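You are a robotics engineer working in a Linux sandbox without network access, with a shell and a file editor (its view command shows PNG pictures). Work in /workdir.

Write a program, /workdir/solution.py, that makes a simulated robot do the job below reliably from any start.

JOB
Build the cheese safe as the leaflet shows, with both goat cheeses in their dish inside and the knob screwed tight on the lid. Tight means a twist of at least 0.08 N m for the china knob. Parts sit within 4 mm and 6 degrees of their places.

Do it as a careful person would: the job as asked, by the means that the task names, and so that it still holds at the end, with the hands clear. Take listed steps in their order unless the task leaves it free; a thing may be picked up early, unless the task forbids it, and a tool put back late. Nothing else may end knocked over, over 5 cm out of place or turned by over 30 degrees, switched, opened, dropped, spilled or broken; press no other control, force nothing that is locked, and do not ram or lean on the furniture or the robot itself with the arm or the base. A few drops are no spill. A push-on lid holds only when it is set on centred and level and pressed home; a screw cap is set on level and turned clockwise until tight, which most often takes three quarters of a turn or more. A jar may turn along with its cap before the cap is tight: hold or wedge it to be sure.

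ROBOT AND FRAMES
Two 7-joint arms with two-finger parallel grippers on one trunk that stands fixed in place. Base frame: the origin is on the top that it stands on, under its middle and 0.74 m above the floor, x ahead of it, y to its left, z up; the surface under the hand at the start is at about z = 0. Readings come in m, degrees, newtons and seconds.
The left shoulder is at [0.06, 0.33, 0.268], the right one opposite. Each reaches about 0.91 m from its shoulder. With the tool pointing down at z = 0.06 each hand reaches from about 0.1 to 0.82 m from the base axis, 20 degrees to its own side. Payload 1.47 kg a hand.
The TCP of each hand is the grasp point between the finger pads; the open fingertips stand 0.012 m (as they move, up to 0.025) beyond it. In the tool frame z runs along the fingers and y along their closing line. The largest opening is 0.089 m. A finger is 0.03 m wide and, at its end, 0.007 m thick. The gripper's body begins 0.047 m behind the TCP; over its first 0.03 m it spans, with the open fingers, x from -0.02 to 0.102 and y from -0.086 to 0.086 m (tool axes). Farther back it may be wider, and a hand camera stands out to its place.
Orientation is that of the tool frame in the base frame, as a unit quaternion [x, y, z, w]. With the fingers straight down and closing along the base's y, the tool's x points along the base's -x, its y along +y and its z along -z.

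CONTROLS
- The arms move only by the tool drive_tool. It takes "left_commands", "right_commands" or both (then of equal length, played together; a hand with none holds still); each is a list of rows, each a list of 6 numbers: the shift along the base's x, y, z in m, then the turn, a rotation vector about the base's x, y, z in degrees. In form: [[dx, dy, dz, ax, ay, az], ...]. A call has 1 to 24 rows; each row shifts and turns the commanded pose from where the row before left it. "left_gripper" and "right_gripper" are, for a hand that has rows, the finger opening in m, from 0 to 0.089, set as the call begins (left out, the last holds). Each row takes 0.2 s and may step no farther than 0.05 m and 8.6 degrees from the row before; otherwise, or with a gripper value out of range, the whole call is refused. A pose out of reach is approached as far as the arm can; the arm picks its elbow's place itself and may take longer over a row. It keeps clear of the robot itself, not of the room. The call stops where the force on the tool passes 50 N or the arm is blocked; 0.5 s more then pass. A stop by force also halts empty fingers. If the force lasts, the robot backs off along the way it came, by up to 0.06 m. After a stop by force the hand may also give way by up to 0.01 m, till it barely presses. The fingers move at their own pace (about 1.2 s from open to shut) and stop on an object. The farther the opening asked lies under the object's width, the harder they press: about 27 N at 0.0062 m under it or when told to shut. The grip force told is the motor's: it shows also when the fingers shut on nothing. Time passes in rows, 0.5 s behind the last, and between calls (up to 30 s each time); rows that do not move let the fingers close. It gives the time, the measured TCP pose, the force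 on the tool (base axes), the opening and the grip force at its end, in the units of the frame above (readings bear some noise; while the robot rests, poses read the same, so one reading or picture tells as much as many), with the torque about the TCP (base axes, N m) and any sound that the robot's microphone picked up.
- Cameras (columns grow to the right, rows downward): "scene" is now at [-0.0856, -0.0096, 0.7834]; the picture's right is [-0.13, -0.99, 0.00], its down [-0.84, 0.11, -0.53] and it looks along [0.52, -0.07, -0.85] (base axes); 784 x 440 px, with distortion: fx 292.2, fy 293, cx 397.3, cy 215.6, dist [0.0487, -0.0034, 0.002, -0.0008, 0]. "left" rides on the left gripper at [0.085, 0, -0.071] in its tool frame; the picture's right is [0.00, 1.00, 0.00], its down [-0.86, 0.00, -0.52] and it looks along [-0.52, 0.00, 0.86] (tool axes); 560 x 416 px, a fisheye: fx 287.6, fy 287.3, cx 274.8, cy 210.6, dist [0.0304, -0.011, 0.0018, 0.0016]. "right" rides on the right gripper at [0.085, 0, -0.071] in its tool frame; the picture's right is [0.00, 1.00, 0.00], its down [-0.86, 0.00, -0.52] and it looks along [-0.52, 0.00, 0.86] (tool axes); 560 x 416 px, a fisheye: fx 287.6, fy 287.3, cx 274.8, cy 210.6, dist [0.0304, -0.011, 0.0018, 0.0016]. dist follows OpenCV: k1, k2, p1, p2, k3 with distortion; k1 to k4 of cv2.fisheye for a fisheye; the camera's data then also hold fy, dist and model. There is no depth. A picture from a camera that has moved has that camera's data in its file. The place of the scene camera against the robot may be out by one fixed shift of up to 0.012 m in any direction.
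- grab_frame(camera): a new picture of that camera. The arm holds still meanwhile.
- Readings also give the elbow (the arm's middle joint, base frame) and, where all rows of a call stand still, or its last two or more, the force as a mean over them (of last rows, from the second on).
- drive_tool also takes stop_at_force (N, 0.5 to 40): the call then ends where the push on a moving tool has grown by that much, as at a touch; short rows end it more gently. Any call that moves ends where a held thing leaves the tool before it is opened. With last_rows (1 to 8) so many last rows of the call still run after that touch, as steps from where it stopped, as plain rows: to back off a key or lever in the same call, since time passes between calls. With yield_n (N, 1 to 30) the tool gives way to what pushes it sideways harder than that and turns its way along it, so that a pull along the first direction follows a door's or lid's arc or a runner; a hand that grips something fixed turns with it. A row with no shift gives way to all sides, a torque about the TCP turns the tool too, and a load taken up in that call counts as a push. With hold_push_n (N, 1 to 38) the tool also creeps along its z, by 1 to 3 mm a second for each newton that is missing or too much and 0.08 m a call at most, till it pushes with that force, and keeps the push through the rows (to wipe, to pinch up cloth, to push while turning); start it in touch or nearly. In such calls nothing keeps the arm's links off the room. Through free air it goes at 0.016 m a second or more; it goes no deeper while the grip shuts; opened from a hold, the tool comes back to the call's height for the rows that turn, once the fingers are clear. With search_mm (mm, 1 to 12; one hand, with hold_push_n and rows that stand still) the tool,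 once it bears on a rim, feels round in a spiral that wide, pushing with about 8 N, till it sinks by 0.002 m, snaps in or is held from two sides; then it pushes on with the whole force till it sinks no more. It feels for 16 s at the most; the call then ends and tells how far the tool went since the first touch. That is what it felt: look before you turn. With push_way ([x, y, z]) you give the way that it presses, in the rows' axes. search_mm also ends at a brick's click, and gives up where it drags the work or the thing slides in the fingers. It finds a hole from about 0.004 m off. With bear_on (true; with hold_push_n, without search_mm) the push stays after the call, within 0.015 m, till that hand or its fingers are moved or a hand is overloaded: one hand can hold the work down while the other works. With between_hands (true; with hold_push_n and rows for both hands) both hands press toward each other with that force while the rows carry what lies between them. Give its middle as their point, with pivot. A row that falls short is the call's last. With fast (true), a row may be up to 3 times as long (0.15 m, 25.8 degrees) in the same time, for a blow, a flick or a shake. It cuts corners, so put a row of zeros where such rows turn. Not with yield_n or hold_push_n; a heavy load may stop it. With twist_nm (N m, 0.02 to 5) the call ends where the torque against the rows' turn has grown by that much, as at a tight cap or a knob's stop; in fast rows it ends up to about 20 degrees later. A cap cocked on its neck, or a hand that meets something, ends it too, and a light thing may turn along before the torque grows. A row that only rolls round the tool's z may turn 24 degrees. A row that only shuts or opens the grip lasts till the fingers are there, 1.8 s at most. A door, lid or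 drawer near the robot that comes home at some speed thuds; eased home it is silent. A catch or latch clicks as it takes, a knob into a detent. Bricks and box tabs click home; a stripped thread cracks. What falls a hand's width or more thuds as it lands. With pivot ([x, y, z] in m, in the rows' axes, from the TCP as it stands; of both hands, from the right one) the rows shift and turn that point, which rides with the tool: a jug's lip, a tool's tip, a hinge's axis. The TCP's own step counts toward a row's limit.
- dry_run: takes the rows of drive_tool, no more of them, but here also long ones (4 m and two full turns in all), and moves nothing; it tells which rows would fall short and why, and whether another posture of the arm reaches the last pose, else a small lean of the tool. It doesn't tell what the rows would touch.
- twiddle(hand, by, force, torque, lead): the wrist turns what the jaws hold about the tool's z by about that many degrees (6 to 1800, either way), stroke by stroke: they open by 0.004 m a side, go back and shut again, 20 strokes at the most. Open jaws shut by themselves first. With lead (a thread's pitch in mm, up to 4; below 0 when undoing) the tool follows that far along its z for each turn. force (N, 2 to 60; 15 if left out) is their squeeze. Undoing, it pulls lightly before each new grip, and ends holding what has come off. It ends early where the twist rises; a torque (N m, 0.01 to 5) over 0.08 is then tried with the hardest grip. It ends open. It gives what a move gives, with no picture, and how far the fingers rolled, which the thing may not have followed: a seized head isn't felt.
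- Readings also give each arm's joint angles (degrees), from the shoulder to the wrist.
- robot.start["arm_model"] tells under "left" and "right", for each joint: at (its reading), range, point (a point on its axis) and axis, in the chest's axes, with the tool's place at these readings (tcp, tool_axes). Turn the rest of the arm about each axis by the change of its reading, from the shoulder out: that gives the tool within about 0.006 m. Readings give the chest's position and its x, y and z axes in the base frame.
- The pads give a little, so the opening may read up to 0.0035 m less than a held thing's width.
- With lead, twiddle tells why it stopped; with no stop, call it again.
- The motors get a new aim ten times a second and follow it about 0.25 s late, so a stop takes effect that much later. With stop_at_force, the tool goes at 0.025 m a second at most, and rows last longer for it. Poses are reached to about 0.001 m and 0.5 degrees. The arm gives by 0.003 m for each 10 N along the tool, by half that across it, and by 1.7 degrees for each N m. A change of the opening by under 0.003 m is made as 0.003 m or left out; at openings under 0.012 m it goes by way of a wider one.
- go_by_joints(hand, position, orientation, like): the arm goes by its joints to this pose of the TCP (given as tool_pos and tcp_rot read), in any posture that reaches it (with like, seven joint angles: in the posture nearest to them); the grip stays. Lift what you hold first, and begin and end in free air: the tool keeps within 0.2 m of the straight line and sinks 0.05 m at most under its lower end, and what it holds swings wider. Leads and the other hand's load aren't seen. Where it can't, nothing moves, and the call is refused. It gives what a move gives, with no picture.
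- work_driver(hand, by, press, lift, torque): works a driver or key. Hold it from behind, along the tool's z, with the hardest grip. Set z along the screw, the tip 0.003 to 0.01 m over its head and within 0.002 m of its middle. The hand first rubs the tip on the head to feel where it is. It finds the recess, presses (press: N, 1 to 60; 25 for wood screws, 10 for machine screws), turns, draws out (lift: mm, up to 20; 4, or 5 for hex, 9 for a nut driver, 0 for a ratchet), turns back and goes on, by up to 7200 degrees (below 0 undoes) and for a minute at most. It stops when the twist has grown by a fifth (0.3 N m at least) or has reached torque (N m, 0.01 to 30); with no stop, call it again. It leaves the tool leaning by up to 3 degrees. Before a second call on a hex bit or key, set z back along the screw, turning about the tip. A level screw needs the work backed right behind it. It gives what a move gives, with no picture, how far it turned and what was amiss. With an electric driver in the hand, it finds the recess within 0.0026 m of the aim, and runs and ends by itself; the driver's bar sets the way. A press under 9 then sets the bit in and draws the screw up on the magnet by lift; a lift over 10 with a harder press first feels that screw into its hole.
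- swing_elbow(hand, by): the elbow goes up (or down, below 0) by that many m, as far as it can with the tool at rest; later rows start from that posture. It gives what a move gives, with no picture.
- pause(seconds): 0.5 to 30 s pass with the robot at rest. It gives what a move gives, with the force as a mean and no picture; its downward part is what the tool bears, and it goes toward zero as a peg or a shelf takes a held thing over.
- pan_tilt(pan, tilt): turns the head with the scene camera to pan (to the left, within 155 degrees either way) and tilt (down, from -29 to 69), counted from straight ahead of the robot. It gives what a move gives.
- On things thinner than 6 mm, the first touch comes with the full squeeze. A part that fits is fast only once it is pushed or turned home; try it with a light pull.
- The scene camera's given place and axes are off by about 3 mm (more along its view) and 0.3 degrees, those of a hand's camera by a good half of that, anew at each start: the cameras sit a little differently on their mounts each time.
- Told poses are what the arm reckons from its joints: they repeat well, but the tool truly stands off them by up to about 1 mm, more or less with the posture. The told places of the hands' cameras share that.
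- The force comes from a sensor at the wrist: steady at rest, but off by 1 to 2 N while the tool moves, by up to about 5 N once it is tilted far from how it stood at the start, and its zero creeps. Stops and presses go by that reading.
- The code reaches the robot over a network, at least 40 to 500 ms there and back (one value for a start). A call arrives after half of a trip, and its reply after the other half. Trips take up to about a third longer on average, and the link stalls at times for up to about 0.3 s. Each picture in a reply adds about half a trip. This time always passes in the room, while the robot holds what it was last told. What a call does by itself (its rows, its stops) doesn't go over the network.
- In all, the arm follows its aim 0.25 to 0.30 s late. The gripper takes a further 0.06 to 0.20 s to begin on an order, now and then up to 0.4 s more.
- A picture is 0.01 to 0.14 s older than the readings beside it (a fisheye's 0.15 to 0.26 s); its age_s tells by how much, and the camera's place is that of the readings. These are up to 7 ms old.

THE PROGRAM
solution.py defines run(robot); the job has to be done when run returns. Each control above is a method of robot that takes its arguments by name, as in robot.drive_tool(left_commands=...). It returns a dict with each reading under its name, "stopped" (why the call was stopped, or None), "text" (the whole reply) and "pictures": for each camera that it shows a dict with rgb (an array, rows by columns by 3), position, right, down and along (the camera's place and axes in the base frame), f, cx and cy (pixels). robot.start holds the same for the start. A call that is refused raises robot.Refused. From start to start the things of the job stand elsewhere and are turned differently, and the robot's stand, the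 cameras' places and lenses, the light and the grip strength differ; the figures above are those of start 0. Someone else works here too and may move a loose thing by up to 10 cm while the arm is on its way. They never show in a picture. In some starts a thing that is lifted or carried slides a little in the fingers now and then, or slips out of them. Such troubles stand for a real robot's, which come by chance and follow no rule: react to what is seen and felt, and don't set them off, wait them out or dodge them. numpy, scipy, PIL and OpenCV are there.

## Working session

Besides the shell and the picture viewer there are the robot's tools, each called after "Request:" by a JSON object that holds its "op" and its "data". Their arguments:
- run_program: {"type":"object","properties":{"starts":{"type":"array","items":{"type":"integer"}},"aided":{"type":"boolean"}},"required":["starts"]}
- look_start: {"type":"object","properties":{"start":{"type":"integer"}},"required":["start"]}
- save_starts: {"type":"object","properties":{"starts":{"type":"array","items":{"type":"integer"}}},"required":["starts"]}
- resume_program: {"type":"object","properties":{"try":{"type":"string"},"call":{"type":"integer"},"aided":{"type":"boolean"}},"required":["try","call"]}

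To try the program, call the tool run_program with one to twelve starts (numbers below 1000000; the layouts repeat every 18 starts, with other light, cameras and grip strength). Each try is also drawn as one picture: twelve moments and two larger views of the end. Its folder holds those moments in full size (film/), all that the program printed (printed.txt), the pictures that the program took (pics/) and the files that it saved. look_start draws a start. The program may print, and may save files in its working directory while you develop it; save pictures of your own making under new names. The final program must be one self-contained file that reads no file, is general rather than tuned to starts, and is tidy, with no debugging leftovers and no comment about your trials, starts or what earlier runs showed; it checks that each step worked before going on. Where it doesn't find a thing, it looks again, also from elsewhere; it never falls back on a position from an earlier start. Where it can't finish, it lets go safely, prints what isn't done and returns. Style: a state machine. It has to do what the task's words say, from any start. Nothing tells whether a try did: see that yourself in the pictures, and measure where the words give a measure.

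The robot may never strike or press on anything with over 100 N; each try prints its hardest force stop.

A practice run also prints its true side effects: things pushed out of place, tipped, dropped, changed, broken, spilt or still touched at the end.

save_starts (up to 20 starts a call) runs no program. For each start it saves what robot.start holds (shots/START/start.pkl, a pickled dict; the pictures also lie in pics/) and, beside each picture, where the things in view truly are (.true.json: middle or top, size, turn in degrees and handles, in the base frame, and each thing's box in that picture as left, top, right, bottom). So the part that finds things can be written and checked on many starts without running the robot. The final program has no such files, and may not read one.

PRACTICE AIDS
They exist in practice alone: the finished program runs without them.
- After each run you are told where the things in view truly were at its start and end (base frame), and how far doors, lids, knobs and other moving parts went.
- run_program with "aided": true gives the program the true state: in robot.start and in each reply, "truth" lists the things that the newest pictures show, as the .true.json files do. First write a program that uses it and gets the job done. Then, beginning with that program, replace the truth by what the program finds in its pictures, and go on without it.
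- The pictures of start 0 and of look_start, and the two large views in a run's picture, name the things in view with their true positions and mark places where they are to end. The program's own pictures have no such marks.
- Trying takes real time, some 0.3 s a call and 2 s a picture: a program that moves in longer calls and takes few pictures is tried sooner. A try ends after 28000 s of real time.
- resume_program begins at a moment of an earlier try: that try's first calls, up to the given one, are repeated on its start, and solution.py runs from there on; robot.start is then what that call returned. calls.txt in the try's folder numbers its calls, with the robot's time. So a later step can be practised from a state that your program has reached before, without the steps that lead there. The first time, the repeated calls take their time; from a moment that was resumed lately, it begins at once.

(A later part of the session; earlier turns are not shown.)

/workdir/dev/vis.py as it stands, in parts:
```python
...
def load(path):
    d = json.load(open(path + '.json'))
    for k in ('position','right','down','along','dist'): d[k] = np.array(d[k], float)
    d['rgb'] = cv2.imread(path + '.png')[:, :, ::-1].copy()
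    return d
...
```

```bash
cd /workdir && cat dev/src/a_geom.py tmp/core1.py
```

```text
import cv2
import numpy as np
from scipy.spatial.transform import Rotation

MM = 1e-3
UP = np.array([0.0, 0.0, 1.0])


# ---------------------------------------------------------------- poses (4 x 4 matrices)

def unit(v):
    return v / (np.linalg.norm(v, axis=-1, keepdims=True) + 1e-12)


def frame(position=(0, 0, 0), rotation=np.eye(3)):
    pose = np.eye(4)
    pose[:3, :3], pose[:3, 3] = rotation, position
    return pose


def shift(x=0.0, y=0.0, z=0.0):
    return frame((x, y, z))


def turn(x=0.0, y=0.0, z=0.0):
    """A turn by a rotation vector in degrees."""
    return frame(rotation=Rotation.from_rotvec([x, y, z], degrees=True).as_matrix())


def inverse(pose):
    return frame(-pose[:3, :3].T @ pose[:3, 3], pose[:3, :3].T)


def apply(pose, points):
    return points @ pose[:3, :3].T + pose[:3, 3]


def difference(start, end):
    """Shift (m) and rotation vector (degrees) that lead from one pose to another, in base axes."""
    rotation = Rotation.from_matrix(end[:3, :3] @ start[:3, :3].T)
    return np.r_[end[:3, 3] - start[:3, 3], rotation.as_rotvec(degrees=True)]


def moved(pose, step):
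    return frame(pose[:3, 3] + step[:3], turn(*step[3:])[:3, :3] @ pose[:3, :3])


def heading(pose):
    return np.degrees(np.arctan2(pose[1, 0], pose[0, 0]))


def tilt(pose):
    return np.degrees(np.arccos(np.clip(pose[2, 2], -1, 1)))


def upright(x, y, z, yaw=0.0):
    return shift(x, y, z) @ turn(z=yaw)


DOWN = turn(y=180)

def tip_reach(opening):
    return 0.055 * np.sqrt(1 - ((opening / 2 - 0.009) / 0.055) ** 2) - 0.030

def finger_boxes(opening):
    tip, half = tip_reach(opening), opening / 2
    boxes = []
    for s in (-1, 1):
        boxes.append(((0, s * (half + 0.0045), tip - 0.02), (0.0155, 0.0045, 0.02)))
        boxes.append(((0, s * (half + 0.014), tip - 0.05), (0.018, 0.014, 0.022)))
    return boxes

class Picture:
    def __init__(self, data):
        self.rgb = np.asarray(data['rgb'], np.float32)
        self.pose = frame(data['position'], Rotation.from_matrix(np.array([data['right'], data['down'], data['along']]).T).as_matrix())
        self.eye = self.pose[:3, 3]
        self.focal = np.array([data['f'], data['fy']]); self.middle = np.array([data['cx'], data['cy']])
        self.dist = np.array(data['dist']); self.blinds = []
    def project(self, points):
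        p = (points - self.eye) @ self.pose[:3, :3]
        r = np.hypot(p[..., 0], p[..., 1]) + 1e-12
        t = np.arctan2(r, p[..., 2])
        t = t * np.polyval([*self.dist[::-1], 1], t * t)
        return p[..., :2] * (t / r)[..., None] * self.focal + self.middle
    def sample(self, pixels):
        pixels = pixels.astype(np.float32)
        return cv2.remap(self.rgb, pixels[..., 0], pixels[..., 1], cv2.INTER_CUBIC)

def hidden(eye, points, blinds):
    out = np.zeros(len(points), bool)
    for pose, half in blinds:
        a = (eye - pose[:3, 3]) @ pose[:3, :3]
        d = (points - eye) @ pose[:3, :3]; d = np.where(np.abs(d) < 1e-9, 1e-9, d)
        t0, t1 = (-half - a) / d, (half - a) / d
        near, far = np.minimum(t0, t1).max(1), np.maximum(t0, t1).min(1)
        out |= (near < far) & (near < 1) & (far > 0)
    return out

def loop(corners, z):
    c = np.c_[corners, np.full(len(corners), z)]
    return list(zip(c, np.roll(c, -1, 0)))
def rectangle(x, y, lx, ly):
    return np.array([(-1, -1), (1, -1), (1, 1), (-1, 1)]) * (lx / 2, ly / 2) + (x, y)
def prism(corners, low, high):
    return loop(corners, low) + loop(corners, high) + [(np.r_[c, low], np.r_[c, high]) for c in corners]

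class Shape:
    def __init__(self, edges, boxes, spacing=2.0):
        pts, tan = [], []
        for a, b in edges:
            n = max(1, int(np.linalg.norm(b - a) / spacing) - 1)
            pts.append(a + (b - a) * (np.arange(n)[:, None] + 1) / (n + 1)); tan.append(np.tile(unit(b - a), (n, 1)))
        self.points, self.tangents = np.vstack(pts) * MM, np.vstack(tan)
        self.boxes = [(np.array(c) * MM, np.array(s) * MM / 2) for c, s in boxes]
    def blinds(self, pose, margin):
        return [(pose @ shift(*c), h + margin) for c, h in self.boxes]
    def outline(self, pose, pic):
        seen = ~hidden(pic.eye, apply(pose, self.points), self.blinds(pose, -0.05 * MM))
        return self.points[seen], self.tangents[seen]

MORT = [(75 * sx, 55 * sy) for sx, sy in ((-1, -1), (1, -1), (1, 1), (-1, 1))]
BASE = Shape(loop(rectangle(0, 0, 196, 156), 0) + loop(rectangle(0, 0, 119, 59), 0) + sum((loop(rectangle(x, y, 21, 21), 0) for x, y in MORT), []), [((0, 0, -13), (196, 156, 26))], 2.5)
SECTION = np.array([(-10, -10), (10, -10), (10, -3.5), (5, -3.5), (5, 3.5), (10, 3.5), (10, 10), (3.5, 10), (3.5, 5), (-3.5, 5), (-3.5, 10), (-10, 10)], float)
POST = Shape(loop(SECTION, 115) + loop(rectangle(0, 0, 20, 20), 0) + [(np.r_[c, 0], np.r_[c, 115]) for c in rectangle(0, 0, 20, 20)], [((0, 0, 57.5), (20, 20, 115))], 1.5)
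def panel(length):
    return Shape(prism(rectangle(0, 0, length, 6), 0, 95), [((0, 0, 47.5), (length, 6, 95))], 2.0)
LONG, SHORT = panel(138), panel(98)
LID = Shape(loop(rectangle(0, 0, 188, 148), 0), [((0, 0, -5), (188, 148, 10))], 3)

def measure(shape, pose, pic, reach, blinds):
    pts, tan = shape.outline(pose, pic)
    w = apply(pose, pts); px = pic.project(w)
    ok = ~hidden(pic.eye, w, blinds + pic.blinds) & (px[:, 0] > 8) & (px[:, 0] < 552) & (px[:, 1] > 8) & (px[:, 1] < 378)
    pts, tan, w, px = pts[ok], tan[ok], w[ok], px[ok]
    if not len(pts): return pts, px, px, np.zeros(0), np.zeros(0)
    t = pic.project(w + tan @ pose[:3, :3].T * MM) - px; t = unit(t); n = t[:, ::-1] * (1, -1)
    s = np.arange(-reach - 1, reach + 1.01, 0.5)
    prof = sum(pic.sample(px[:, None] + s[None, :, None] * n[:, None] + k * t[:, None]) for k in (-1, 0, 1)) / 3
    g = np.linalg.norm(prof[:, 2:] - prof[:, :-2], axis=2); s = s[1:-1]
    peak = (g[:, 1:-1] >= g[:, :-2]) & (g[:, 1:-1] >= g[:, 2:])
    i = np.argmax(peak * np.sqrt(g[:, 1:-1]) * np.exp(-0.5 * (s[1:-1] / reach) ** 2), 1) + 1
    r = np.arange(len(i)); a, b, c = g[r, i - 1], g[r, i], g[r, i + 1]
    off = s[i] + 0.25 * np.clip((a - c) / (a - 2 * b + c - 1e-6), -1, 1)
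    return pts, px + off[:, None] * n, n, np.where(peak.any(1), b, 0), off

def fit(shape, pose, pics, sigma, reaches=(6, 4, 2.5, 1.5, 1.5), blinds=(), tag=None):
    prior = pose; x = np.zeros(6); sigma = np.array(sigma, float) + 1e-4
    def at(x): return prior @ shift(*(x[:3] * MM)) @ turn(*x[3:])
    for reach in reaches:
        found = [measure(shape, at(x), pic, reach, list(blinds)) for pic in pics]
        strength = np.concatenate([f[3] for f in found]); base = np.clip(strength / 25, 0, 1) ** 2
        def resid(x):
            T = at(x); return np.concatenate([((pic.project(apply(T, f[0])) - f[1]) * f[2]).sum(1) for pic, f in zip(pics, found)])
        for k in range(3):
            r = resid(x); J = np.stack([(resid(x + 0.01 * e) - r) / 0.01 for e in np.eye(6)], 1)
            w = base / (1 + (r / (0.25 * reach)) ** 2) ** (1 if k else 0.5)
            H = J.T @ (J * w[:, None]) + np.diag(sigma ** -2)
            x = x - np.linalg.solve(H, J.T @ (w * r) + x / sigma ** 2)
    r = resid(x); q = np.mean((np.abs(r) < 0.8) & (strength > 10)) if len(r) else 0
    if tag:
        print(tag, 'x', x.round(2), 'sd', np.sqrt(np.diag(np.linalg.inv(H))).round(2), 'q %.2f n %d' % (q, len(r)))
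        for pic, f in zip(pics, found): pic.marks = getattr(pic, 'marks', []) + [(pic.project(apply(at(x), f[0])), f[1])]
    return at(x), q

def draw(pic, name, k=3):
    im = cv2.resize(pic.rgb[:, :, ::-1].astype(np.uint8), None, fx=k, fy=k, interpolation=cv2.INTER_CUBIC)
    for model, seen in getattr(pic, 'marks', []):
        for pts, col in ((seen, (0, 0, 255)), (model, (0, 255, 0))):
            for p in pts: cv2.circle(im, tuple(np.round(((p + 0.5) * k - 0.5) * 16).astype(int)), 12, col, -1, cv2.LINE_AA, 4)
    cv2.imwrite(name, cv2.rotate(im, cv2.ROTATE_180))

class Arm:
    def __init__(self, robot, side):
        self.robot, self.side = robot, side; self.read(robot.start); self.aim = self.pose
        self.mount = inverse(self.pose) @ Picture(robot.start['pictures'][side]).pose
    def read(self, r):
        s = self.side; self.reply = r
        self.pose = frame(r[s + '_tool_pos'], Rotation.from_quat(r[s + '_tcp_rot']).as_matrix())
        self.force = np.array(r.get(s + '_mean force', r[s + '_force'])); self.moment = np.array(r[s + '_moment'])
        self.width, self.squeeze, self.joints = r[s + '_grip_width'], r[s + '_grasp_force'], np.array(r[s + '_joint angles'])
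        if r['stopped']: self.aim = self.pose
    def drive(self, rows, grip=None, **kw):
        for i in range(0, len(rows), 24):
            a = {self.side + '_commands': [[float(v) for v in r] for r in rows[i:i + 24]]}
            if grip is not None: a[self.side + '_gripper'] = grip
            for r in rows[i:i + 24]: self.aim = moved(self.aim, r)
            self.read(self.robot.drive_tool(**a, **kw))
            if self.reply['stopped']: print('  stopped:', self.reply['stopped']); return self.reply['stopped']
    def line(self, T, step=0.03, ang=8.0, rest=0, **kw):
        d = difference(self.aim, T); n = int(np.ceil(max(np.linalg.norm(d[:3]) / step, np.linalg.norm(d[3:]) / ang, 1)))
        return self.drive([d / n] * n + [np.zeros(6)] * rest, **kw)
    def grip(self, w): self.drive([np.zeros(6)] * 2, grip=w)
    def jump(self, T, like=None):
        kw = {} if like is None else {'like': [float(v) for v in like]}
        self.read(self.robot.go_by_joints(hand=self.side, position=[float(v) for v in T[:3, 3]], orientation=[float(v) for v in Rotation.from_matrix(T[:3, :3]).as_quat()], **kw)); self.aim = T
    def look(self):
        pic = Picture(self.robot.grab_frame(camera=self.side)['pictures'][self.side])
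        self.pose = pic.pose @ inverse(self.mount)
        pic.blinds = [(self.pose @ shift(*c), np.array(h) + 0.002) for c, h in finger_boxes(self.width)]
        return pic
    def show(self, tag):
        print(tag, 'p', (self.pose[:3, 3] * 1000).round(1), 'F', self.force, 'M', self.moment, 'w', self.width, self.squeeze, 't', self.reply['time'], [(k, v) for k, v in self.reply.items() if 'sound' in k or 'hear' in k or 'micro' in k])
```

```bash
cd /workdir && cat tmp/exp.py dev/kin.py dev/vis.py dev/mont.py
```

```text
def circle(x, y, r, n=24):
    a = np.arange(n) * 2 * np.pi / n
    return np.c_[x + r * np.cos(a), y + r * np.sin(a)]
DISH = Shape(loop(rectangle(0, 0, 116, 56), 16) + loop(circle(-28, 0, 25), 16) + loop(circle(28, 0, 25), 16), [((0, 0, 8), (116, 56, 16))], 2.0)
def down(A, n, lim=5, step=0.002):
    f0 = A.force[2]
    for i in range(n):
        A.drive([[0, 0, -step / 2, 0, 0, 0]] * 2 + [[0] * 6] * 2)
        if A.force[2] - f0 > 1: A.show('down')
        if A.force[2] - f0 > lim: break
    A.show('down end'); A.line(shift(z=0.0005) @ A.pose)
def run(robot):
    np.set_printoptions(suppress=True, linewidth=200)
    L, R = Arm(robot, 'left'), Arm(robot, 'right')
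    L.line(shift(0.3, 0.4, 0.3) @ DOWN)
    base = upright(0.391, 0.002, 0.026, 0)
    dish = upright(0.332, -0.198, 0.010, -90)
    G = shift(z=0.029) @ turn(z=180) @ DOWN
    R.line(shift(z=0.08) @ dish @ G, grip=0.075, rest=3)
    pic = R.look(); dish, q = fit(DISH, dish, [pic], (3, 3, 1, .1, .1, 2), tag='dish'); draw(pic, 'dish_a.png')
    R.line(dish @ G, step=0.015); R.grip(0.045); R.show('dish gripped')
    R.line(shift(z=0.08) @ R.aim, step=0.015); R.show('lifted')
    R.line(shift(z=0.06) @ base @ G); R.line(shift(z=0.006) @ base @ G, rest=3)
    for it in range(2):
        pic = R.look()
        held, q = fit(DISH, R.pose @ inverse(G), [pic], (3, 3, 2, .3, .3, .5), tag='held')
        base, q = fit(BASE, base, [pic], (3, 3, 3, .2, .2, 1), blinds=DISH.blinds(held, 0.002), tag='base'); draw(pic, 'dish_b%d.png' % it)
        G = inverse(held) @ R.pose
        d = difference(base, held); print('held-goal', (d[:3] * 1000).round(2), d[3:].round(2))
        R.line(moved(R.aim, difference(R.pose, shift(z=0.003) @ base @ G)), rest=4)
    down(R, 8); R.grip(0.07); R.line(shift(z=0.08) @ R.aim, rest=2); R.look()
    for (x, y), s in (((0.346, -0.303), 1), ((0.242, -0.38), -1)):
        G = shift(z=0.037) @ turn(z=90) @ DOWN
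        c = upright(x, y, 0.01)
        R.line(shift(z=0.08) @ c @ G, grip=0.06); R.line(c @ G, step=0.015); R.grip(0.0412); R.show('cheese')
        R.line(shift(z=0.08) @ R.aim, step=0.015); R.show('lifted')
        G = shift(z=0.037) @ DOWN
        g = base @ shift(0.028 * s, 0, 0.012)
        R.line(shift(z=0.06) @ g @ G); R.line(g @ G, rest=2); R.look()
        down(R, 10, 2); R.grip(0.052); R.line(shift(z=0.08) @ R.aim, rest=2); R.look()
    R.line(shift(0.3, -0.45, 0.3) @ DOWN)
    goals = []
    for k, (y, yaw, corner, psi) in enumerate(((0.21, 0, 0, 90), (0.33, 0, 1, 0), (0.27, -90, 3, 180), (0.39, -90, 2, 180))):
        post = upright(0.275, y, 0.010, yaw)
        G = shift(z=0.103) @ turn(z=psi) @ DOWN
        if k == 3: G = shift(z=0.103) @ turn(z=270) @ DOWN
        L.line(shift(z=0.12) @ post @ G, grip=0.04)
        L.line(post @ G, step=0.015); L.grip(0.0)
        L.line(shift(z=0.04) @ L.aim, step=0.01); L.line(shift(z=0.10) @ L.aim)
        goal = base @ upright(MORT[corner][0] * MM, MORT[corner][1] * MM, 0, 90 * corner)
        L.line(shift(z=0.12) @ goal @ G); L.line(shift(z=0.012) @ goal @ G, rest=4)
        for it in range(4):
            pic = L.look()
            held, q = fit(POST, L.pose @ inverse(G), [pic], (3, 3, 2, .3, .3, .5) , tag='held')
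            base, q = fit(BASE, base, [pic], (3, 3, 3, .2, .2, 1), blinds=POST.blinds(held, 0.002) + sum((POST.blinds(g, 0.002) for g in goals), []), tag='base')
            G = inverse(held) @ L.pose
            goal = base @ upright(MORT[corner][0] * MM, MORT[corner][1] * MM, 0, 90 * corner)
            d = difference(goal, held); print('held-goal', (d[:3] * 1000).round(2), d[3:].round(2))
            if it and np.abs(d[:2]).max() < 0.0004: break
            if it < 3: L.line(moved(L.aim, difference(L.pose, shift(z=0.003) @ goal @ G)), rest=5)
        down(L, 14); goals.append(goal @ shift(z=-0.02))
        L.grip(0.04); L.line(shift(z=0.04) @ L.aim, rest=2); L.look()
        L.line(shift(z=0.1) @ L.aim)
    print('PANELS')
    pan = upright(0.405, 0.355, 0.01, -90); G = shift(z=0.092) @ turn(z=180) @ DOWN
    L.line(shift(z=0.12) @ pan @ G, grip=0.03); L.line(shift(z=0.05) @ pan @ G, rest=2); L.look()
    L.line(pan @ G, step=0.015); L.grip(0); L.show('panel'); L.line(shift(z=0.04) @ L.aim, step=0.01); L.line(shift(z=0.10) @ L.aim, rest=2); L.show('lifted'); L.look()
    goal = base @ upright(0, -0.055, 0.095, 180)
    L.line(shift(z=0.02) @ goal @ G); 
    for dy in (0.03, -0.03, 0):
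        L.line(shift(z=0.005, y=dy) @ goal @ G, rest=5); L.look()
    R.line(shift(0.391, -0.22, 0.2) @ turn(z=90) @ turn(y=-15) @ DOWN, rest=3); R.look()
def skew(a):
    return np.array([[0, -a[2], a[1]], [a[2], 0, -a[0]], [-a[1], a[0], 0.0]])
class Chain:
    def __init__(self, model, chest):
        self.q0 = np.radians(model['at']); self.lim = np.radians(model['range'])
        self.point = np.array(model['point']) + chest
        self.axis = np.array(model['axis']); self.axis /= np.linalg.norm(self.axis, axis=1, keepdims=True)
        self.tcp = np.array(model['tcp']) + chest
        self.tool = Rot.from_matrix(np.array(model['tool_axes']).T).as_matrix()
        self.K = [skew(a) for a in self.axis]
    def forward(self, q):
        q = np.atleast_2d(q) - self.q0; n = len(q)
        R = np.tile(np.eye(3), (n, 1, 1)); t = np.zeros((n, 3)); pts = []; axs = []
        for j in range(7):
            pts.append(R @ self.point[j] + t); axs.append(R @ self.axis[j]); K = self.K[j]
            R = R @ (np.eye(3) + np.sin(q[:, j, None, None]) * K + (1 - np.cos(q[:, j, None, None])) * (K @ K))
            t = pts[-1] - R @ self.point[j]
        return R @ self.tcp + t, R @ self.tool, np.stack(pts, 1), np.stack(axs, 1)
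    def solve(self, p, R, q, steps=60, margin=np.radians(3)):
        q = q.copy()
        for i in range(steps):
            tp, tR, pts, axs = self.forward(q)
            e = np.concatenate([p - tp, 0.2 * Rot.from_matrix(R @ tR.transpose(0, 2, 1)).as_rotvec()], 1)
            J = np.concatenate([np.cross(axs, tp[:, None] - pts), 0.2 * axs], 2).transpose(0, 2, 1)
            for k in range(2):
                dq = (J.transpose(0, 2, 1) @ np.linalg.solve(J @ J.transpose(0, 2, 1) + 2e-4 * np.eye(6), e[..., None]))[..., 0]
                stuck = ((q <= self.lim[:, 0] + margin) & (dq < 0)) | ((q >= self.lim[:, 1] - margin) & (dq > 0))
                J = J * ~stuck[:, None]
            dq *= np.minimum(1, 0.4 / (np.abs(dq).max(1, keepdims=True) + 1e-9))
            q = np.clip(q + dq, self.lim[:, 0] + margin, self.lim[:, 1] - margin)
        return q, np.linalg.norm(e, axis=1) < 5e-4
import json, cv2, numpy as np
def load(path):
    d = json.load(open(path + '.json'))
    for k in ('position','right','down','along','dist'): d[k] = np.array(d[k], float)
    d['rgb'] = cv2.imread(path + '.png')[:, :, ::-1].copy()
    return d
def project(c, P):
    P = np.asarray(P, float); d = P - c['position']
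    x, y, z = d @ c['right'], d @ c['down'], d @ c['along']
    k = c['dist']
    if c['model'] == 'fisheye':
        r = np.hypot(x, y) + 1e-12; t = np.arctan2(r, z); t2 = t * t
        s = t * (1 + t2 * (k[0] + t2 * (k[1] + t2 * (k[2] + t2 * k[3])))) / r
        u, v = x * s, y * s
    else:
        x, y = x / z, y / z; r2 = x * x + y * y
        s = 1 + r2 * (k[0] + r2 * (k[1] + r2 * k[4]))
        u = x * s + 2 * k[2] * x * y + k[3] * (r2 + 2 * x * x); v = y * s + k[2] * (r2 + 2 * y * y) + 2 * k[3] * x * y
    return np.stack([c['f'] * u + c['cx'], c['fy'] * v + c['cy']], -1)
def ortho(c, centre, yaw, w, h, res, grid=0.01):
    a = np.radians(yaw); ex = np.array([np.cos(a), np.sin(a), 0]); ey = np.array([-np.sin(a), np.cos(a), 0])
    u = (np.arange(int(round(w / res)) + 1)) * res - w / 2; v = h / 2 - (np.arange(int(round(h / res)) + 1)) * res
    P = np.array(centre) + u[None, :, None] * ex + v[:, None, None] * ey
    uv = project(c, P).astype(np.float32)
    im = cv2.remap(c['rgb'], uv[..., 0], uv[..., 1], cv2.INTER_CUBIC)[:, :, ::-1].copy()
    if grid:
        for x in np.arange(-np.floor(w / 2 / grid), np.floor(w / 2 / grid) + 1):
            for y in np.arange(-np.floor(h / 2 / grid), np.floor(h / 2 / grid) + 1):
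                cv2.circle(im, (int(round((x * grid + w / 2) / res)), int(round((h / 2 - y * grid) / res))), 2 if (x or y) else 4, (0, 255, 0), -1)
    return im
import sys, cv2, numpy as np
# mont.py out cols scale rot files...
out, cols, sc, rot = sys.argv[1], int(sys.argv[2]), float(sys.argv[3]), int(sys.argv[4])
ims=[]
for f in sys.argv[5:]:
    im=cv2.imread(f)
    if rot: im=cv2.rotate(im,cv2.ROTATE_180)
    im=cv2.resize(im,None,fx=sc,fy=sc,interpolation=cv2.INTER_CUBIC if sc>=1 else cv2.INTER_AREA)
    cv2.putText(im,f.split('/')[-1][:-4],(5,15),0,0.5,(0,255,255),1)
    ims.append(im)
h=max(i.shape[0] for i in ims); w=max(i.shape[1] for i in ims)
ims=[cv2.copyMakeBorder(i,0,h-i.shape[0],0,w-i.shape[1],0) for i in ims]
while len(ims)%cols: ims.append(ims[0]*0)
cv2.imwrite(out,np.vstack([np.hstack(ims[i:i+cols]) for i in range(0,len(ims),cols)]))
```

View /workdir/start0/pics/000_scene.png

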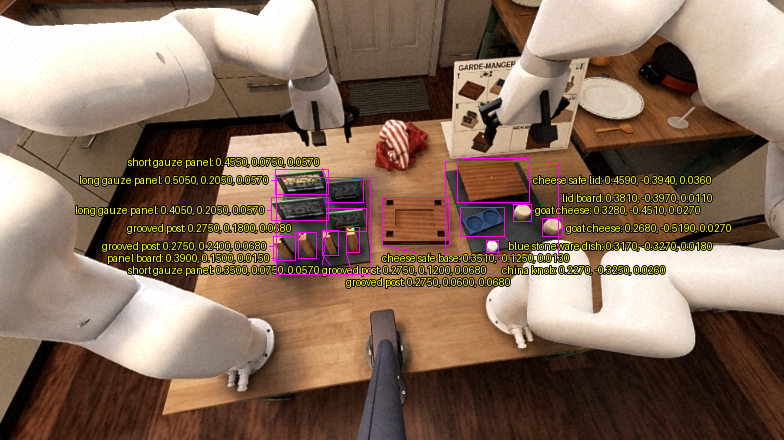

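```bash
cd /workdir && ls runs/*/pics | head -120; cat shots/0/pics/*scene*.true.json | head -60; python -c "
import pickle
s=pickle.load(open('shots/0/start.pkl','rb'))
print(s.keys()); print(s['arm_model']['right']); print({k:v for k,v in s['pictures']['left'].items() if k!='rgb'})"
```

```text
runs/002_start1/pics:
000_left.json
000_left.png
000_right.json
000_right.png
000_scene.json
000_scene.png

runs/003_start1/pics:
000_left.json
000_left.png
000_right.json
000_right.png
000_scene.json
000_scene.png
002_right.json
002_right.png
004_right.json
004_right.png
007_right.json
007_right.png
009_right.json
009_right.png
011_right.json
011_right.png
014_right.json
014_right.png
016_right.json
016_right.png
021_scene.json
021_scene.png

runs/004_start1/pics:
000_left.json
000_left.png
000_right.json
000_right.png
000_scene.json
000_scene.png
003_left.json
003_left.png
006_left.json
006_left.png
008_left.json
008_left.png
010_left.json
010_left.png
013_left.json
013_left.png
015_left.json
015_left.png
017_left.json
017_left.png
020_left.json
020_left.png
024_right.json
024_right.png
026_right.json
026_right.png
028_right.json
028_right.png
031_right.json
031_right.png
033_right.json
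033_right.png
035_right.json
035_right.png
038_right.json
038_right.png
040_right.json
040_right.png
044_right.json
044_right.png
047_right.json
047_right.png
051_right.json
051_right.png

runs/005_start4/pics:
000_left.json
000_left.png
000_right.json
000_right.png
000_scene.json
000_scene.png

runs/006_start2/pics:
000_left.json
000_left.png
000_right.json
000_right.png
000_scene.json
000_scene.png
116_right.json
116_right.png
122_right.json
122_right.png

runs/007_start2/pics:
000_left.json
000_left.png
000_right.json
000_right.png
000_scene.json
000_scene.png
005_left.json
005_left.png
014_left.json
014_left.png
016_left.json
016_left.png
018_left.json
018_left.png
020_left.json
020_left.png
039_left.json
039_left.png
045_left.json
045_left.png
050_left.json
{"time_s": 0.0, "things": [{"name": "cheese safe base", "centre": [0.351, -0.125, 0.013], "size": [0.196, 0.156, 0.026], "yaw": -97.0, "tilt": 0, "foot_top_z": [0.0, 0.026], "box": [382, 197, 449, 245]}, {"name": "grooved post", "centre": [0.275, 0.24, 0.068], "size": [0.02, 0.02, 0.115], "yaw": -90.0, "tilt": 0, "foot_top_z": [0.01, 0.125], "box": [273, 236, 295, 260]}, {"name": "grooved post", "centre": [0.275, 0.18, 0.068], "size": [0.02, 0.02, 0.115], "yaw": 0.0, "tilt": 0, "foot_top_z": [0.01, 0.125], "box": [298, 232, 316, 258]}, {"name": "grooved post", "centre": [0.275, 0.12, 0.068], "size": [0.02, 0.02, 0.115], "yaw": -90.0, "tilt": 0, "foot_top_z": [0.01, 0.125], "box": [322, 230, 338, 255]}, {"name": "grooved post", "centre": [0.275, 0.06, 0.068], "size": [0.02, 0.02, 0.115], "yaw": 0.0, "tilt": 0, "foot_top_z": [0.01, 0.125], "box": [346, 227, 359, 252]}, {"name": "long gauze panel", "centre": [0.505, 0.205, 0.057], "size": [0.138, 0.006, 0.095], "yaw": -90.0, "tilt": 0, "foot_top_z": [0.01, 0.105], "box":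 [275, 169, 328, 194]}, {"name": "long gauze panel", "centre": [0.405, 0.205, 0.057], "size": [0.138, 0.006, 0.095], "yaw": -90.0, "tilt": 0, "foot_top_z": [0.01, 0.105], "box": [271, 197, 328, 220]}, {"name": "short gauze panel", "centre": [0.455, 0.075, 0.057], "size": [0.098, 0.006, 0.095], "yaw": -90.0, "tilt": 0, "foot_top_z": [0.01, 0.105], "box": [326, 179, 363, 202]}, {"name": "short gauze panel", "centre": [0.35, 0.075, 0.057], "size": [0.098, 0.006, 0.095], "yaw": -90.0, "tilt": 0, "foot_top_z": [0.01, 0.105], "box": [326, 208, 366, 231]}, {"name": "blue stoneware dish", "centre": [0.317, -0.327, 0.018], "size": [0.116, 0.056, 0.016], "yaw": -75.0, "tilt": 0, "foot_top_z": [0.01, 0.026], "box": [460, 207, 504, 236]}, {"name": "goat cheese", "centre": [0.328, -0.451, 0.027], "size": [0.044, 0.044, 0.034], "yaw": -88.0, "tilt": 0, "foot_top_z": [0.01, 0.044], "box": [513, 204, 531, 221]}, {"name": "goat cheese", "centre": [0.268, -0.519, 0.027], "size": [0.044, 0.044, 0.034], "yaw": -15.0, "tilt": 0, "foot_top_z": [0.01, 0.044], "box": [542, 218, 562, 236]}, {"name": "cheese safe lid", "centre": [0.459, -0.394, 0.036], "size": [0.188, 0.148, 0.028], "yaw": -88.0, "tilt": 0, "foot_top_z": [0.022, 0.05], "box": [457, 158, 529, 202]}, {"name": "china knob", "centre": [0.227, -0.325, 0.026], "size": [0.03, 0.03, 0.031], "yaw": 65.0, "tilt": 0, "foot_top_z": [0.01, 0.041], "box": [486, 240, 498, 252]}, {"name": "panel board", "centre": [0.39, 0.15, 0.015], "size": [0.26, 0.31, 0.03], "yaw": -90.0, "tilt": 0, "foot_top_z": [0.0, 0.03], "box": [276, 177, 370, 274]}, {"name": "lid board", "centre": [0.381, -0.397, 0.011], "size": [0.26, 0.31, 0.022], "yaw": -88.0, "tilt": 0, "foot_top_z": [0.0, 0.022], "box": [445, 161, 558, 255]}]}dict_keys(['stopped', 'text', 'time', 'left_tool_pos',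 'left_tcp_rot', 'left_force', 'left_moment', 'left_grip_width', 'left_grasp_force', 'left_joint angles', 'left_elbow', 'right_tool_pos', 'right_tcp_rot', 'right_force', 'right_moment', 'right_grip_width', 'right_grasp_force', 'right_joint angles', 'right_elbow', 'chest position', 'chest axes', 'head pan, tilt', 'pictures', 'arm_model'])
{'at': [65.65, -54.09, -35.62, 128.98, -28.53, 98.21, -141.48], 'range': [[-175.0, 175.0], [-116.0, 118.0], [-175.0, 175.0], [-3.0, 181.0], [-175.0, 175.0], [-95.0, 178.0], [-175.0, 175.0]], 'point': [[0.06, -0.33, 0.0], [0.06, -0.33, 0.0], [-0.0378, -0.5462, 0.1719], [0.0003, -0.536, 0.2064], [0.2812, -0.3603, 0.3229], [0.2812, -0.3603, 0.3229], [0.3408, -0.3131, 0.2259]], 'axis': [[0.0, 0.0, 1.0], [-0.9111, 0.4123, 0.0], [-0.3339, -0.7379, 0.5865], [-0.5999, 0.6463, 0.4717], [0.7753, 0.6152, 0.143], [-0.6215, 0.7834, -0.0012], [0.0009, -0.0008, -1.0]], 'slides': [False, False, False, False, False, False, False], 'tcp': [0.341, -0.3133, 0.0761], 'tool_axes': [[-1.0, 0.0017, -0.0009], [0.0017, 1.0, -0.0008], [0.0009, -0.0008, -1.0]]}
{'position': array([0.3699, 0.087 , 0.3468]), 'right': array([-5.e-04,  1.e+00, -3.e-04]), 'down': array([8.561e-01, 5.000e-04, 5.167e-01]), 'along': array([ 0.5167,  0.    , -0.8561]), 'f': 287.6, 'cx': 274.8, 'cy': 210.6, 'fy': 287.3, 'dist': array([ 0.0304, -0.011 ,  0.0018,  0.0016]), 'model': 'fisheye', 'age_s': 0.216}
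```

```bash
cd /workdir && ls runs/008_start2 runs/008_start2/pics | head -100; tail -30 runs/008_start2/printed.txt; tail -20 runs/008_start2/calls.txt | cut -c1-250
```

```text
runs/008_start2:
calls.txt
dish_a.png
dish_b0.png
dish_b1.png
film
film.png
pics
printed.txt
solution.py

runs/008_start2/pics:
000_left.json
000_left.png
000_right.json
000_right.png
000_scene.json
000_scene.png
004_right.json
004_right.png
011_right.json
011_right.png
013_right.json
013_right.png
029_right.json
029_right.png
038_right.json
038_right.png
055_right.json
055_right.png
064_right.json
064_right.png
081_right.json
081_right.png
093_left.json
093_left.png
095_left.json
095_left.png
098_left.json
098_left.png
118_left.json
118_left.png
129_left.json
129_left.png
131_left.json
131_left.png
149_left.json
149_left.png
160_left.json
160_left.png
162_left.json
162_left.png
164_left.json
164_left.png
167_left.json
167_left.png
187_left.json
187_left.png
197_left.json
197_left.png
199_left.json
199_left.png
201_left.json
201_left.png
203_left.json
203_left.png
222_left.json
222_left.png
226_left.json
226_left.png
232_left.json
232_left.png
235_left.json
235_left.png
237_left.json
237_left.png
240_left.json
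240_left.png
242_right.json
242_right.png
held-goal [ 0.65  2.89 11.41] [-0.25  0.15  0.23]
held x [ 0.58 -0.32 -0.59  0.03 -0.01 -0.01] sd [0.74 0.2  1.65 0.29 0.3  0.49] q 0.30 n 96
base x [ 0.07 -0.25  0.03  0.17 -0.13  0.01] sd [0.1  0.08 0.21 0.14 0.13 0.08] q 0.94 n 347
held-goal [-0.72 -1.    2.17] [ 0.01  0.18 -0.24]
held x [ 1.41 -1.61 -0.83  0.02 -0.01 -0.02] sd [0.7  0.18 1.59 0.29 0.3  0.49] q 0.32 n 100
base x [-0.05  0.06  0.02  0.17 -0.05  0.06] sd [0.11 0.08 0.2  0.14 0.13 0.08] q 0.96 n 344
held-goal [-0.46 -0.99  2.47] [-0.2  -0.29  0.12]
held x [ 0.45  0.76 -0.9   0.03 -0.01 -0.02] sd [0.7  0.18 1.59 0.28 0.3  0.49] q 0.35 n 102
base x [-0.17 -0.05 -0.33  0.06 -0.07  0.02] sd [0.1  0.08 0.21 0.14 0.14 0.08] q 0.95 n 342
held-goal [-0.41 -0.36  1.79] [-0.24  0.28  0.08]
down end p [317.5  57.8 100.6] F [-0.17  0.13 -0.04] M [-0.02 -0.02  0.  ] w 0.0 20.7 t 217.8 []
held x [-1.06 -1.91 -2.33  0.08  0.07 -0.09] sd [0.17 0.36 0.45 0.25 0.15 0.48] q 0.76 n 127
base x [-0.47  0.29  0.16 -0.18  0.16 -0.13] sd [0.1  0.08 0.22 0.16 0.14 0.09] q 0.91 n 305
held-goal [1.93 2.12 8.89] [-0.09 -0.41  0.06]
held x [-0.09  1.89  0.84  0.24  0.02 -0.03] sd [0.2  0.35 0.45 0.27 0.16 0.48] q 0.69 n 128
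base x [-0.21  0.21 -0.03 -0.03  0.15  0.08] sd [0.1  0.08 0.21 0.14 0.13 0.09] q 0.94 n 296
held-goal [ 0.25 -2.    4.16] [-0.24 -0.08 -0.04]
held x [ 0.02 -2.3  -1.48  0.1   0.08 -0.05] sd [0.18 0.37 0.42 0.24 0.15 0.47] q 0.81 n 127
base x [ 0.12 -0.07 -0.09  0.05 -0.02 -0.06] sd [0.1  0.08 0.21 0.15 0.13 0.09] q 0.90 n 301
held-goal [0.44 3.24 1.44] [ 0.1  -0.2  -0.03]
held x [-0.1  -0.19 -0.24  0.11  0.1  -0.05] sd [0.16 0.38 0.42 0.24 0.15 0.47] q 0.82 n 127
base x [ 0.1   0.16 -0.02 -0.03  0.06  0.02] sd [0.1  0.08 0.2  0.14 0.13 0.09] q 0.95 n 298
held-goal [-1.38 -0.3   3.24] [ 0.04  0.13 -0.06]
down p [465.8  55.  123.7] F [0.9  0.72 0.89] M [ 0.16 -0.18 -0.02] w 0.0199 28.4 t 251.1 []
down p [465.9  55.  108.4] F [-0.21  1.64  2.61] M [ 0.07 -0.07 -0.02] w 0.0199 27.6 t 262.4 []
down p [465.7  55.1 108.3] F [-0.39  2.01  5.34] M [ 0.07 -0.07 -0.02] w 0.0199 27.6 t 263.9 []
down end p [465.7  55.1 108.3] F [-0.39  2.01  5.34] M [ 0.07 -0.07 -0.02] w 0.0199 27.6 t 263.9 []
PANELS
panel p [405.9 356.  101.7] F [-0.87  0.    0.37] M [-0.02  0.04 -0.03] w 0.0055 27.0 t 276.9 []
lifted p [405.7 355.4 241.8] F [-0.59  0.02  0.14] M [-0.04 -0.06 -0.01] w 0.0055 26.7 t 280.4 []
187 267.5 s drive_tool
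188 267.6 s grab_frame
189 269.1 s drive_tool
190 271.9 s drive_tool
191 273.5 s drive_tool
192 273.6 s grab_frame
193 275.1 s drive_tool
194 276.9 s drive_tool
195 278.6 s drive_tool
196 280.4 s drive_tool
197 280.5 s grab_frame
198 283.9 s drive_tool
199 286.0 s drive_tool
200 286.1 s grab_frame
201 288.6 s drive_tool
202 288.7 s grab_frame
203 290.7 s drive_tool
204 290.8 s grab_frame
205 293.5 s drive_tool
206 293.6 s grab_frame
```

View /workdir/runs/008_start2/film.png

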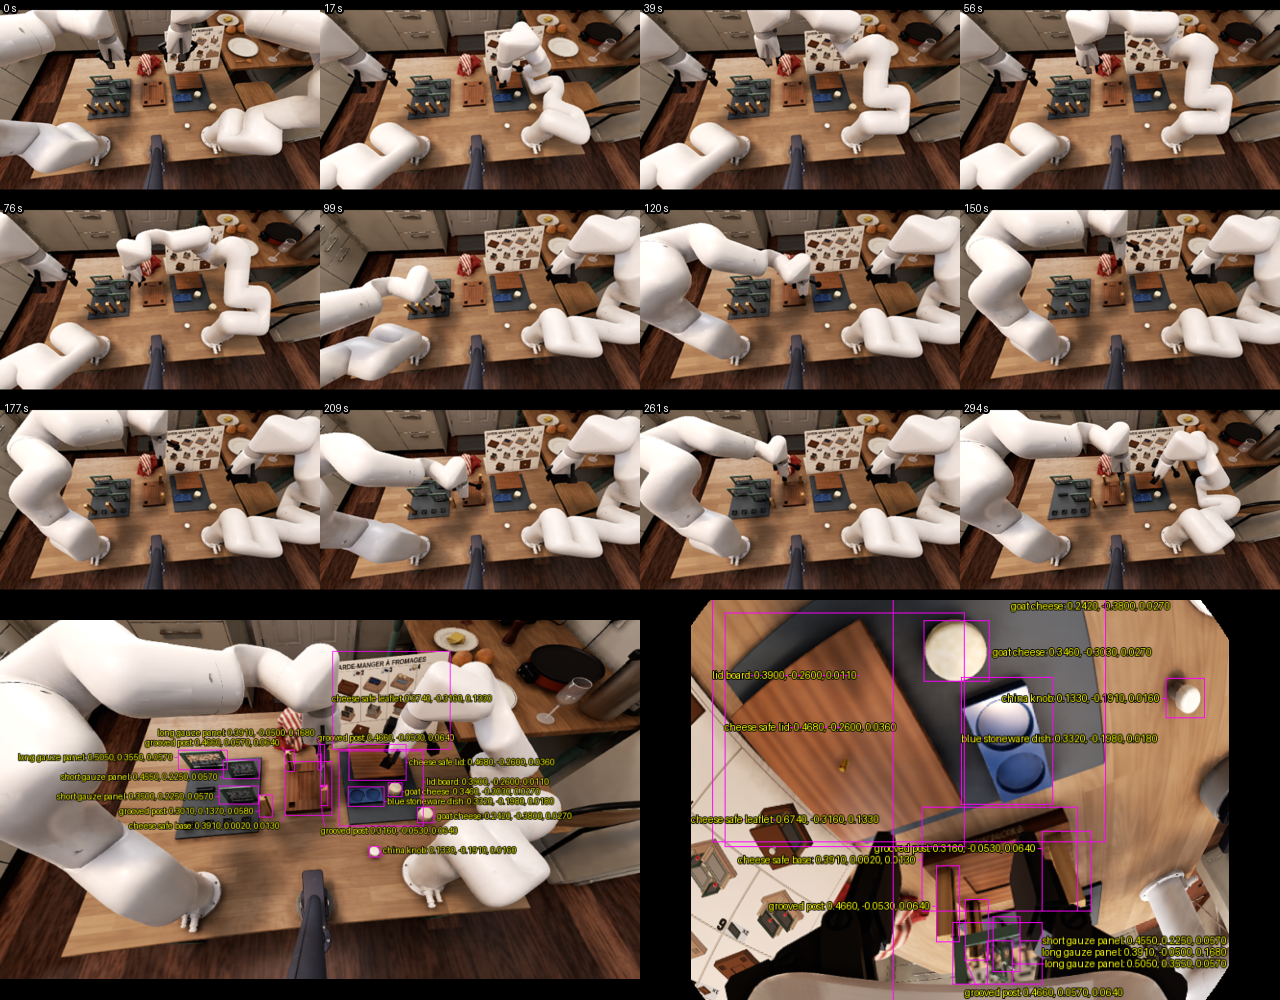

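```bash
cd /workdir && sed -n 1,200p runs/006_start2/solution.py | tail -45; cut -c1-170 runs/006_start2/printed.txt | head -90
```

```text
        for j in range(7):
            pts.append(R @ self.point[j] + t); axs.append(R @ self.axis[j]); K = self.K[j]
            R = R @ (np.eye(3) + np.sin(q[:, j, None, None]) * K + (1 - np.cos(q[:, j, None, None])) * (K @ K))
            t = pts[-1] - R @ self.point[j]
        return R @ self.tcp + t, R @ self.tool, np.stack(pts, 1), np.stack(axs, 1)
    def solve(self, p, R, q, steps=60, margin=np.radians(3)):
        q = q.copy()
        for i in range(steps):
            tp, tR, pts, axs = self.forward(q)
            e = np.concatenate([p - tp, 0.2 * Rot.from_matrix(R @ tR.transpose(0, 2, 1)).as_rotvec()], 1)
            J = np.concatenate([np.cross(axs, tp[:, None] - pts), 0.2 * axs], 2).transpose(0, 2, 1)
            for k in range(2):
                dq = (J.transpose(0, 2, 1) @ np.linalg.solve(J @ J.transpose(0, 2, 1) + 2e-4 * np.eye(6), e[..., None]))[..., 0]
                stuck = ((q <= self.lim[:, 0] + margin) & (dq < 0)) | ((q >= self.lim[:, 1] - margin) & (dq > 0))
                J = J * ~stuck[:, None]
            dq *= np.minimum(1, 0.4 / (np.abs(dq).max(1, keepdims=True) + 1e-9))
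            q = np.clip(q + dq, self.lim[:, 0] + margin, self.lim[:, 1] - margin)
        return q, np.linalg.norm(e, axis=1) < 5e-4
def run(robot):
    b = Bot(robot)
    ch = Chain(robot.start['arm_model']['left'], np.array(robot.start['chest position']))
    R0 = rz(60) @ DOWN; p0 = np.array([0.35, 0.05, 0.2])
    r = robot.go_by_joints(hand='left', position=list(p0), orientation=list(Rot.from_matrix(R0).as_quat())); print(r['text'])
    print(ch.forward(np.radians(r['left_joint angles']))[0])
    rng = np.random.default_rng(0); c = np.zeros(3); log = []
    for i in range(90):
        dz = [1, 2, 4][i // 30] * (1 if (i // 5) % 2 else -1)
        d = np.r_[rng.uniform(-.5, .5, 2), dz]; c = c + d
        r = robot.drive_tool(left_commands=[list(d / 1000) + [0, 0, 0]] + [[0] * 6] * (i % 2))
        p, R = np.array(r['left_tool_pos']), Rot.from_quat(r['left_tcp_rot']).as_matrix()
        e = (p - p0) * 1000 - c; a = Rot.from_matrix(R @ R0.T).as_rotvec(degrees=True)
        log.append(np.r_[d, e, a]); print(d.round(2), e.round(2), a.round(2))
    b.last = r
    # cheese
    b.go('right', [0.346, -0.303, 0.15], DOWN)
    b.go('right', [0.346, -0.303, 0.042], DOWN, grip=0.06)
    for w in (0.05, 0.047, 0.044, 0.041):
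        r = robot.drive_tool(right_commands=[[0] * 6] * 2, right_gripper=w); print(w, r['right_grip_width'], r['right_grasp_force'], r['right_force'], r['right_moment'])
        if r['right_grasp_force'] > 2: break
    b.last = r
    b.go('right', [0.346, -0.303, 0.08], DOWN); b.snap('right')
    r = robot.pause(seconds=1); print(r['text'])
    b.go('right', [0.346, -0.303, 0.042], DOWN)
    r = robot.drive_tool(right_commands=[[0] * 6] * 2, right_gripper=0.06)
    b.go('right', [0.346, -0.303, 0.1], DOWN); b.snap('right')
time: 2.2
left_tool_pos: [0.3498, 0.0501, 0.1997]
left_tcp_rot: [-0.499, 0.867, -0.001, 0.0]
left_force: [-0.1, 0.0, 0.7]
left_moment: [0.0, -0.02, -0.01]
left_grip_width: 0.0889
left_grasp_force: 0.2
left_joint angles: [22.4, -11.7, 20.7, 133.5, 4.9, 57.5, -80.1]
left_elbow: [0.0431, 0.3169, 0.5649]
right_tool_pos: [0.3711, -0.1245, 0.349]
right_tcp_rot: [0.0, 1.0, 0.0, 0.0]
right_force: [-0.1, -0.1, 0.1]
right_moment: [0.01, -0.01, 0.0]
right_grip_width: 0.0889
right_grasp_force: 0.1
right_joint angles: [60.2, -22.2, -21.4, 117.2, -8.0, 83.6, -138.8]
right_elbow: [0.0441, -0.396, 0.558]
chest position: [0.0001, -0.0, 0.2679]
chest axes: [[1.0, 0.0, 0.0], [0.0, 1.0, 0.0], [0.0, 0.0, 1.0]]
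head pan, tilt: [-5.3, 60.0]
[[0.34942118 0.05010393 0.19947759]]
[ 0.14 -0.23 -1.  ] [-0.34  0.23  0.7 ] [-0.1  -0.06 -0.1 ]
[-0.46 -0.48 -1.  ] [ 0.02 -0.09  0.5 ] [-0.1  -0.06 -0.1 ]
[ 0.31  0.41 -1.  ] [-0.19 -0.5   0.5 ] [-0.1  -0.06 -0.1 ]
[ 0.11  0.23 -1.  ] [-0.2   0.17  0.6 ] [-0.1  -0.06 -0.1 ]
[ 0.04  0.44 -1.  ] [-0.64 -0.16  0.5 ] [-0.1  -0.06 -0.1 ]
[ 0.32 -0.5   1.  ] [-0.86  0.33 -0.4 ] [-0.1  -0.06 -0.1 ]
[ 0.36 -0.47  1.  ] [-0.01 -0.5  -0.7 ] [-0.1  -0.06 -0.1 ]
[ 0.23 -0.32  1.  ] [-0.34  0.02 -0.7 ] [-0.1  -0.06 -0.1 ]
[0.36 0.04 1.  ] [ 0.19  0.08 -0.4 ] [-0.1  -0.06 -0.1 ]
[-0.2  -0.08  1.  ] [ 0.39  0.06 -0.5 ] [-0.1  -0.06 -0.1 ]
[-0.47 -0.38 -1.  ] [-0.24 -0.36 -0.9 ] [ 0.   0.  -0.1]
[ 0.17  0.15 -1.  ] [-0.61 -0.51  0.3 ] [-0.1  -0.06 -0.1 ]
[ 0.12 -0.12 -1.  ] [-0.72 -0.59  0.3 ] [-0.1  -0.06 -0.1 ]
[ 0.5   0.48 -1.  ] [-0.02  0.02  0.4 ] [-0.1  -0.06 -0.1 ]
[ 0.19  0.15 -1.  ] [-0.2  -0.13  0.2 ] [-0.1  -0.06 -0.1 ]
[ 0.19 -0.11  1.  ] [-0.59  0.18  0.2 ] [-0.1  -0.06 -0.1 ]
[-0.36  0.22  1.  ] [-0.13 -0.14  0.5 ] [-0.1  -0.06 -0.1 ]
[ 0.03 -0.19  1.  ] [-0.15 -0.15  0.3 ] [-0.1  -0.06 -0.1 ]
[-0.01  0.39  1.  ] [ 0.06 -0.54  0.3 ] [-0.1  -0.06 -0.1 ]
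[ 0.43 -0.14  1.  ] [-0.47 -0.59  0.5 ] [-0.1  -0.06 -0.1 ]
[ 0.07 -0.18 -1.  ] [-0.74 -0.32  0.4 ] [-0.1  -0.06 -0.1 ]
[ 0.09 -0.16 -1.  ] [-0.34 -0.15 -0.  ] [-0.1  -0.06 -0.1 ]
[-0.11  0.39 -1.  ] [-0.53 -0.54  0.1 ] [-0.1  -0.06 -0.1 ]
[-0.27  0.12 -1.  ] [ 0.14  0.33 -0.1 ] [-0.1  -0.06 -0.1 ]
[-0.42  0.33 -1.  ] [-0.24 -0.   -0.3 ] [-0.1  -0.06 -0.1 ]
[ 0.29 -0.26  1.  ] [ 0.17  0.06 -0.2 ] [-0.1  -0.06 -0.1 ]
[ 0.38 -0.44  1.  ] [-0.31 -0.6  -0.1 ] [-0.1  -0.06 -0.1 ]
[-0.16 -0.35  1.  ] [-0.04 -0.25 -0.4 ] [-0.1  -0.06 -0.1 ]
[-0.05  0.3   1.  ] [-0.29 -0.54 -0.3 ] [-0.1  -0.06 -0.1 ]
[-0.27 -0.45  1.  ] [ 0.18 -0.3  -0.3 ] [-0.1  -0.06 -0.1 ]
[-0.1 -0.3 -2. ] [-0.33  0.2   0.3 ] [-0.1  -0.06 -0.1 ]
[-0.41  0.08 -2.  ] [-0.32  0.02 -0.  ] [-0.1  -0.06 -0.1 ]
[-0.2   0.17 -2.  ] [-0.02 -0.15 -0.4 ] [-0.1  -0.06 -0.1 ]
[-0.3   0.44 -2.  ] [ 0.08 -0.29  0.2 ] [-0.1  -0.06 -0.1 ]
[-0.13 -0.39 -2.  ] [ 0.02  0.1  -0.3 ] [-0.1  -0.06 -0.1 ]
[0.13 0.43 2.  ] [ 0.09 -0.42 -0.  ] [-0.1  -0.06 -0.1 ]
[-0.06  0.45  2.  ] [0.05 0.12 0.2 ] [-0.1  -0.06  0.  ]
[-0.   -0.07  2.  ] [-0.25 -0.5   0.4 ] [-0.1  -0.06 -0.1 ]
[0.12 0.5  2.  ] [-0.07  0.3   0.2 ] [-0.1  -0.06 -0.1 ]
[ 0.45 -0.04  2.  ] [-0.62  0.34  0.2 ] [-0.1  -0.06 -0.1 ]
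[ 0.26 -0.   -2.  ] [ 0.12  0.25 -0.1 ] [-0.1  -0.06 -0.1 ]
[ 0.03  0.29 -2.  ] [-0.01  0.06 -0.  ] [-0.1  -0.06 -0.1 ]
[-0.09  0.23 -2.  ] [ 0.08 -0.27 -0.2 ] [-0.1  -0.06 -0.1 ]
[ 0.21  0.43 -2.  ] [ 0.07  0.19 -0.1 ] [-0.1  -0.06 -0.1 ]
[-0.39  0.23 -2.  ] [-0.65 -0.24 -0.2 ] [-0.1  -0.06 -0.1 ]
[0.43 0.47 2.  ] [-0.57  0.4   0.2 ] [-0.1  -0.06 -0.1 ]
[-0.49  0.36  2.  ] [-0.19  0.23  0.1 ] [-0.1  -0.06 -0.1 ]
[0.48 0.46 2.  ] [ 0.23 -0.42  0.3 ] [-0.1  -0.06 -0.1 ]
[-0.35  0.47  2.  ] [-0.42  0.3  -0.  ] [-0.1  -0.06 -0.1 ]
[0.39 0.32 2.  ] [-0.61 -0.22  0.4 ] [-0.1  -0.06 -0.1 ]
[-0.02 -0.27 -2.  ] [-0.39 -0.05 -0.  ] [-0.1  -0.06 -0.1 ]
[ 0.3   0.42 -2.  ] [-0.79 -0.38 -0.  ] [-0.1  -0.06 -0.1 ]
[-0.23  0.04 -2.  ] [-0.66 -0.51 -0.4 ] [-0.1  -0.06 -0.1 ]
[-0.06  0.43 -2.  ] [-0.4   0.15 -0.5 ] [-0.1  -0.06 -0.1 ]
[-0.46  0.23 -2.  ] [-0.14 -0.08  0.2 ] [-0.1  -0.06 -0.1 ]
[ 0.11 -0.47  2.  ] [-0.56 -0.51 -0.3 ] [-0.1  -0.06 -0.1 ]
[ 0.22 -0.48  2.  ] [-0.57 -0.02  0.1 ] [-0.1  -0.06 -0.1 ]
[0.26 0.01 2.  ] [-0.83  0.27 -0.3 ] [-0.1  -0.06 -0.1 ]
[ 0.43 -0.43  2.  ] [-0.26 -0.8  -0.3 ] [-0.1  -0.06 -0.1 ]
[ 0.34 -0.43  2.  ] [-0.7  -0.17 -0.4 ] [-0.1  -0.06 -0.1 ]
[-0.16 -0.07 -4.  ] [-0.65 -0.4  -0.1 ] [ 0.   0.  -0.1]
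[ 0.47  0.06 -4.  ] [-0.71 -0.36 -0.4 ] [-0.1  -0.06 -0.1 ]
[-0.24 -0.26 -4.  ] [-0.27 -0.1  -0.1 ] [-0.1  -0.06 -0.1 ]
[ 0.39 -0.27 -4.  ] [-0.76 -0.03 -0.4 ] [-0.1  -0.06 -0.1 ]
[-0.38 -0.21 -4.  ] [ 0.02 -0.32  0.2 ] [-0.1  -0.06 -0.1 ]
[0.09 0.05 4.  ] [-0.37  0.23  0.1 ] [-0.1  -0.06 -0.1 ]
[0.31 0.06 4.  ] [-0.58 -0.03  0.4 ] [-0.1  -0.06 -0.1 ]
[-0.21 -0.09  4.  ] [-0.17 -0.04  0.2 ] [-0.1  -0.06 -0.1 ]
[0.32 0.13 4.  ] [0.01 0.23 0.5 ] [-0.1  -0.06 -0.1 ]
```

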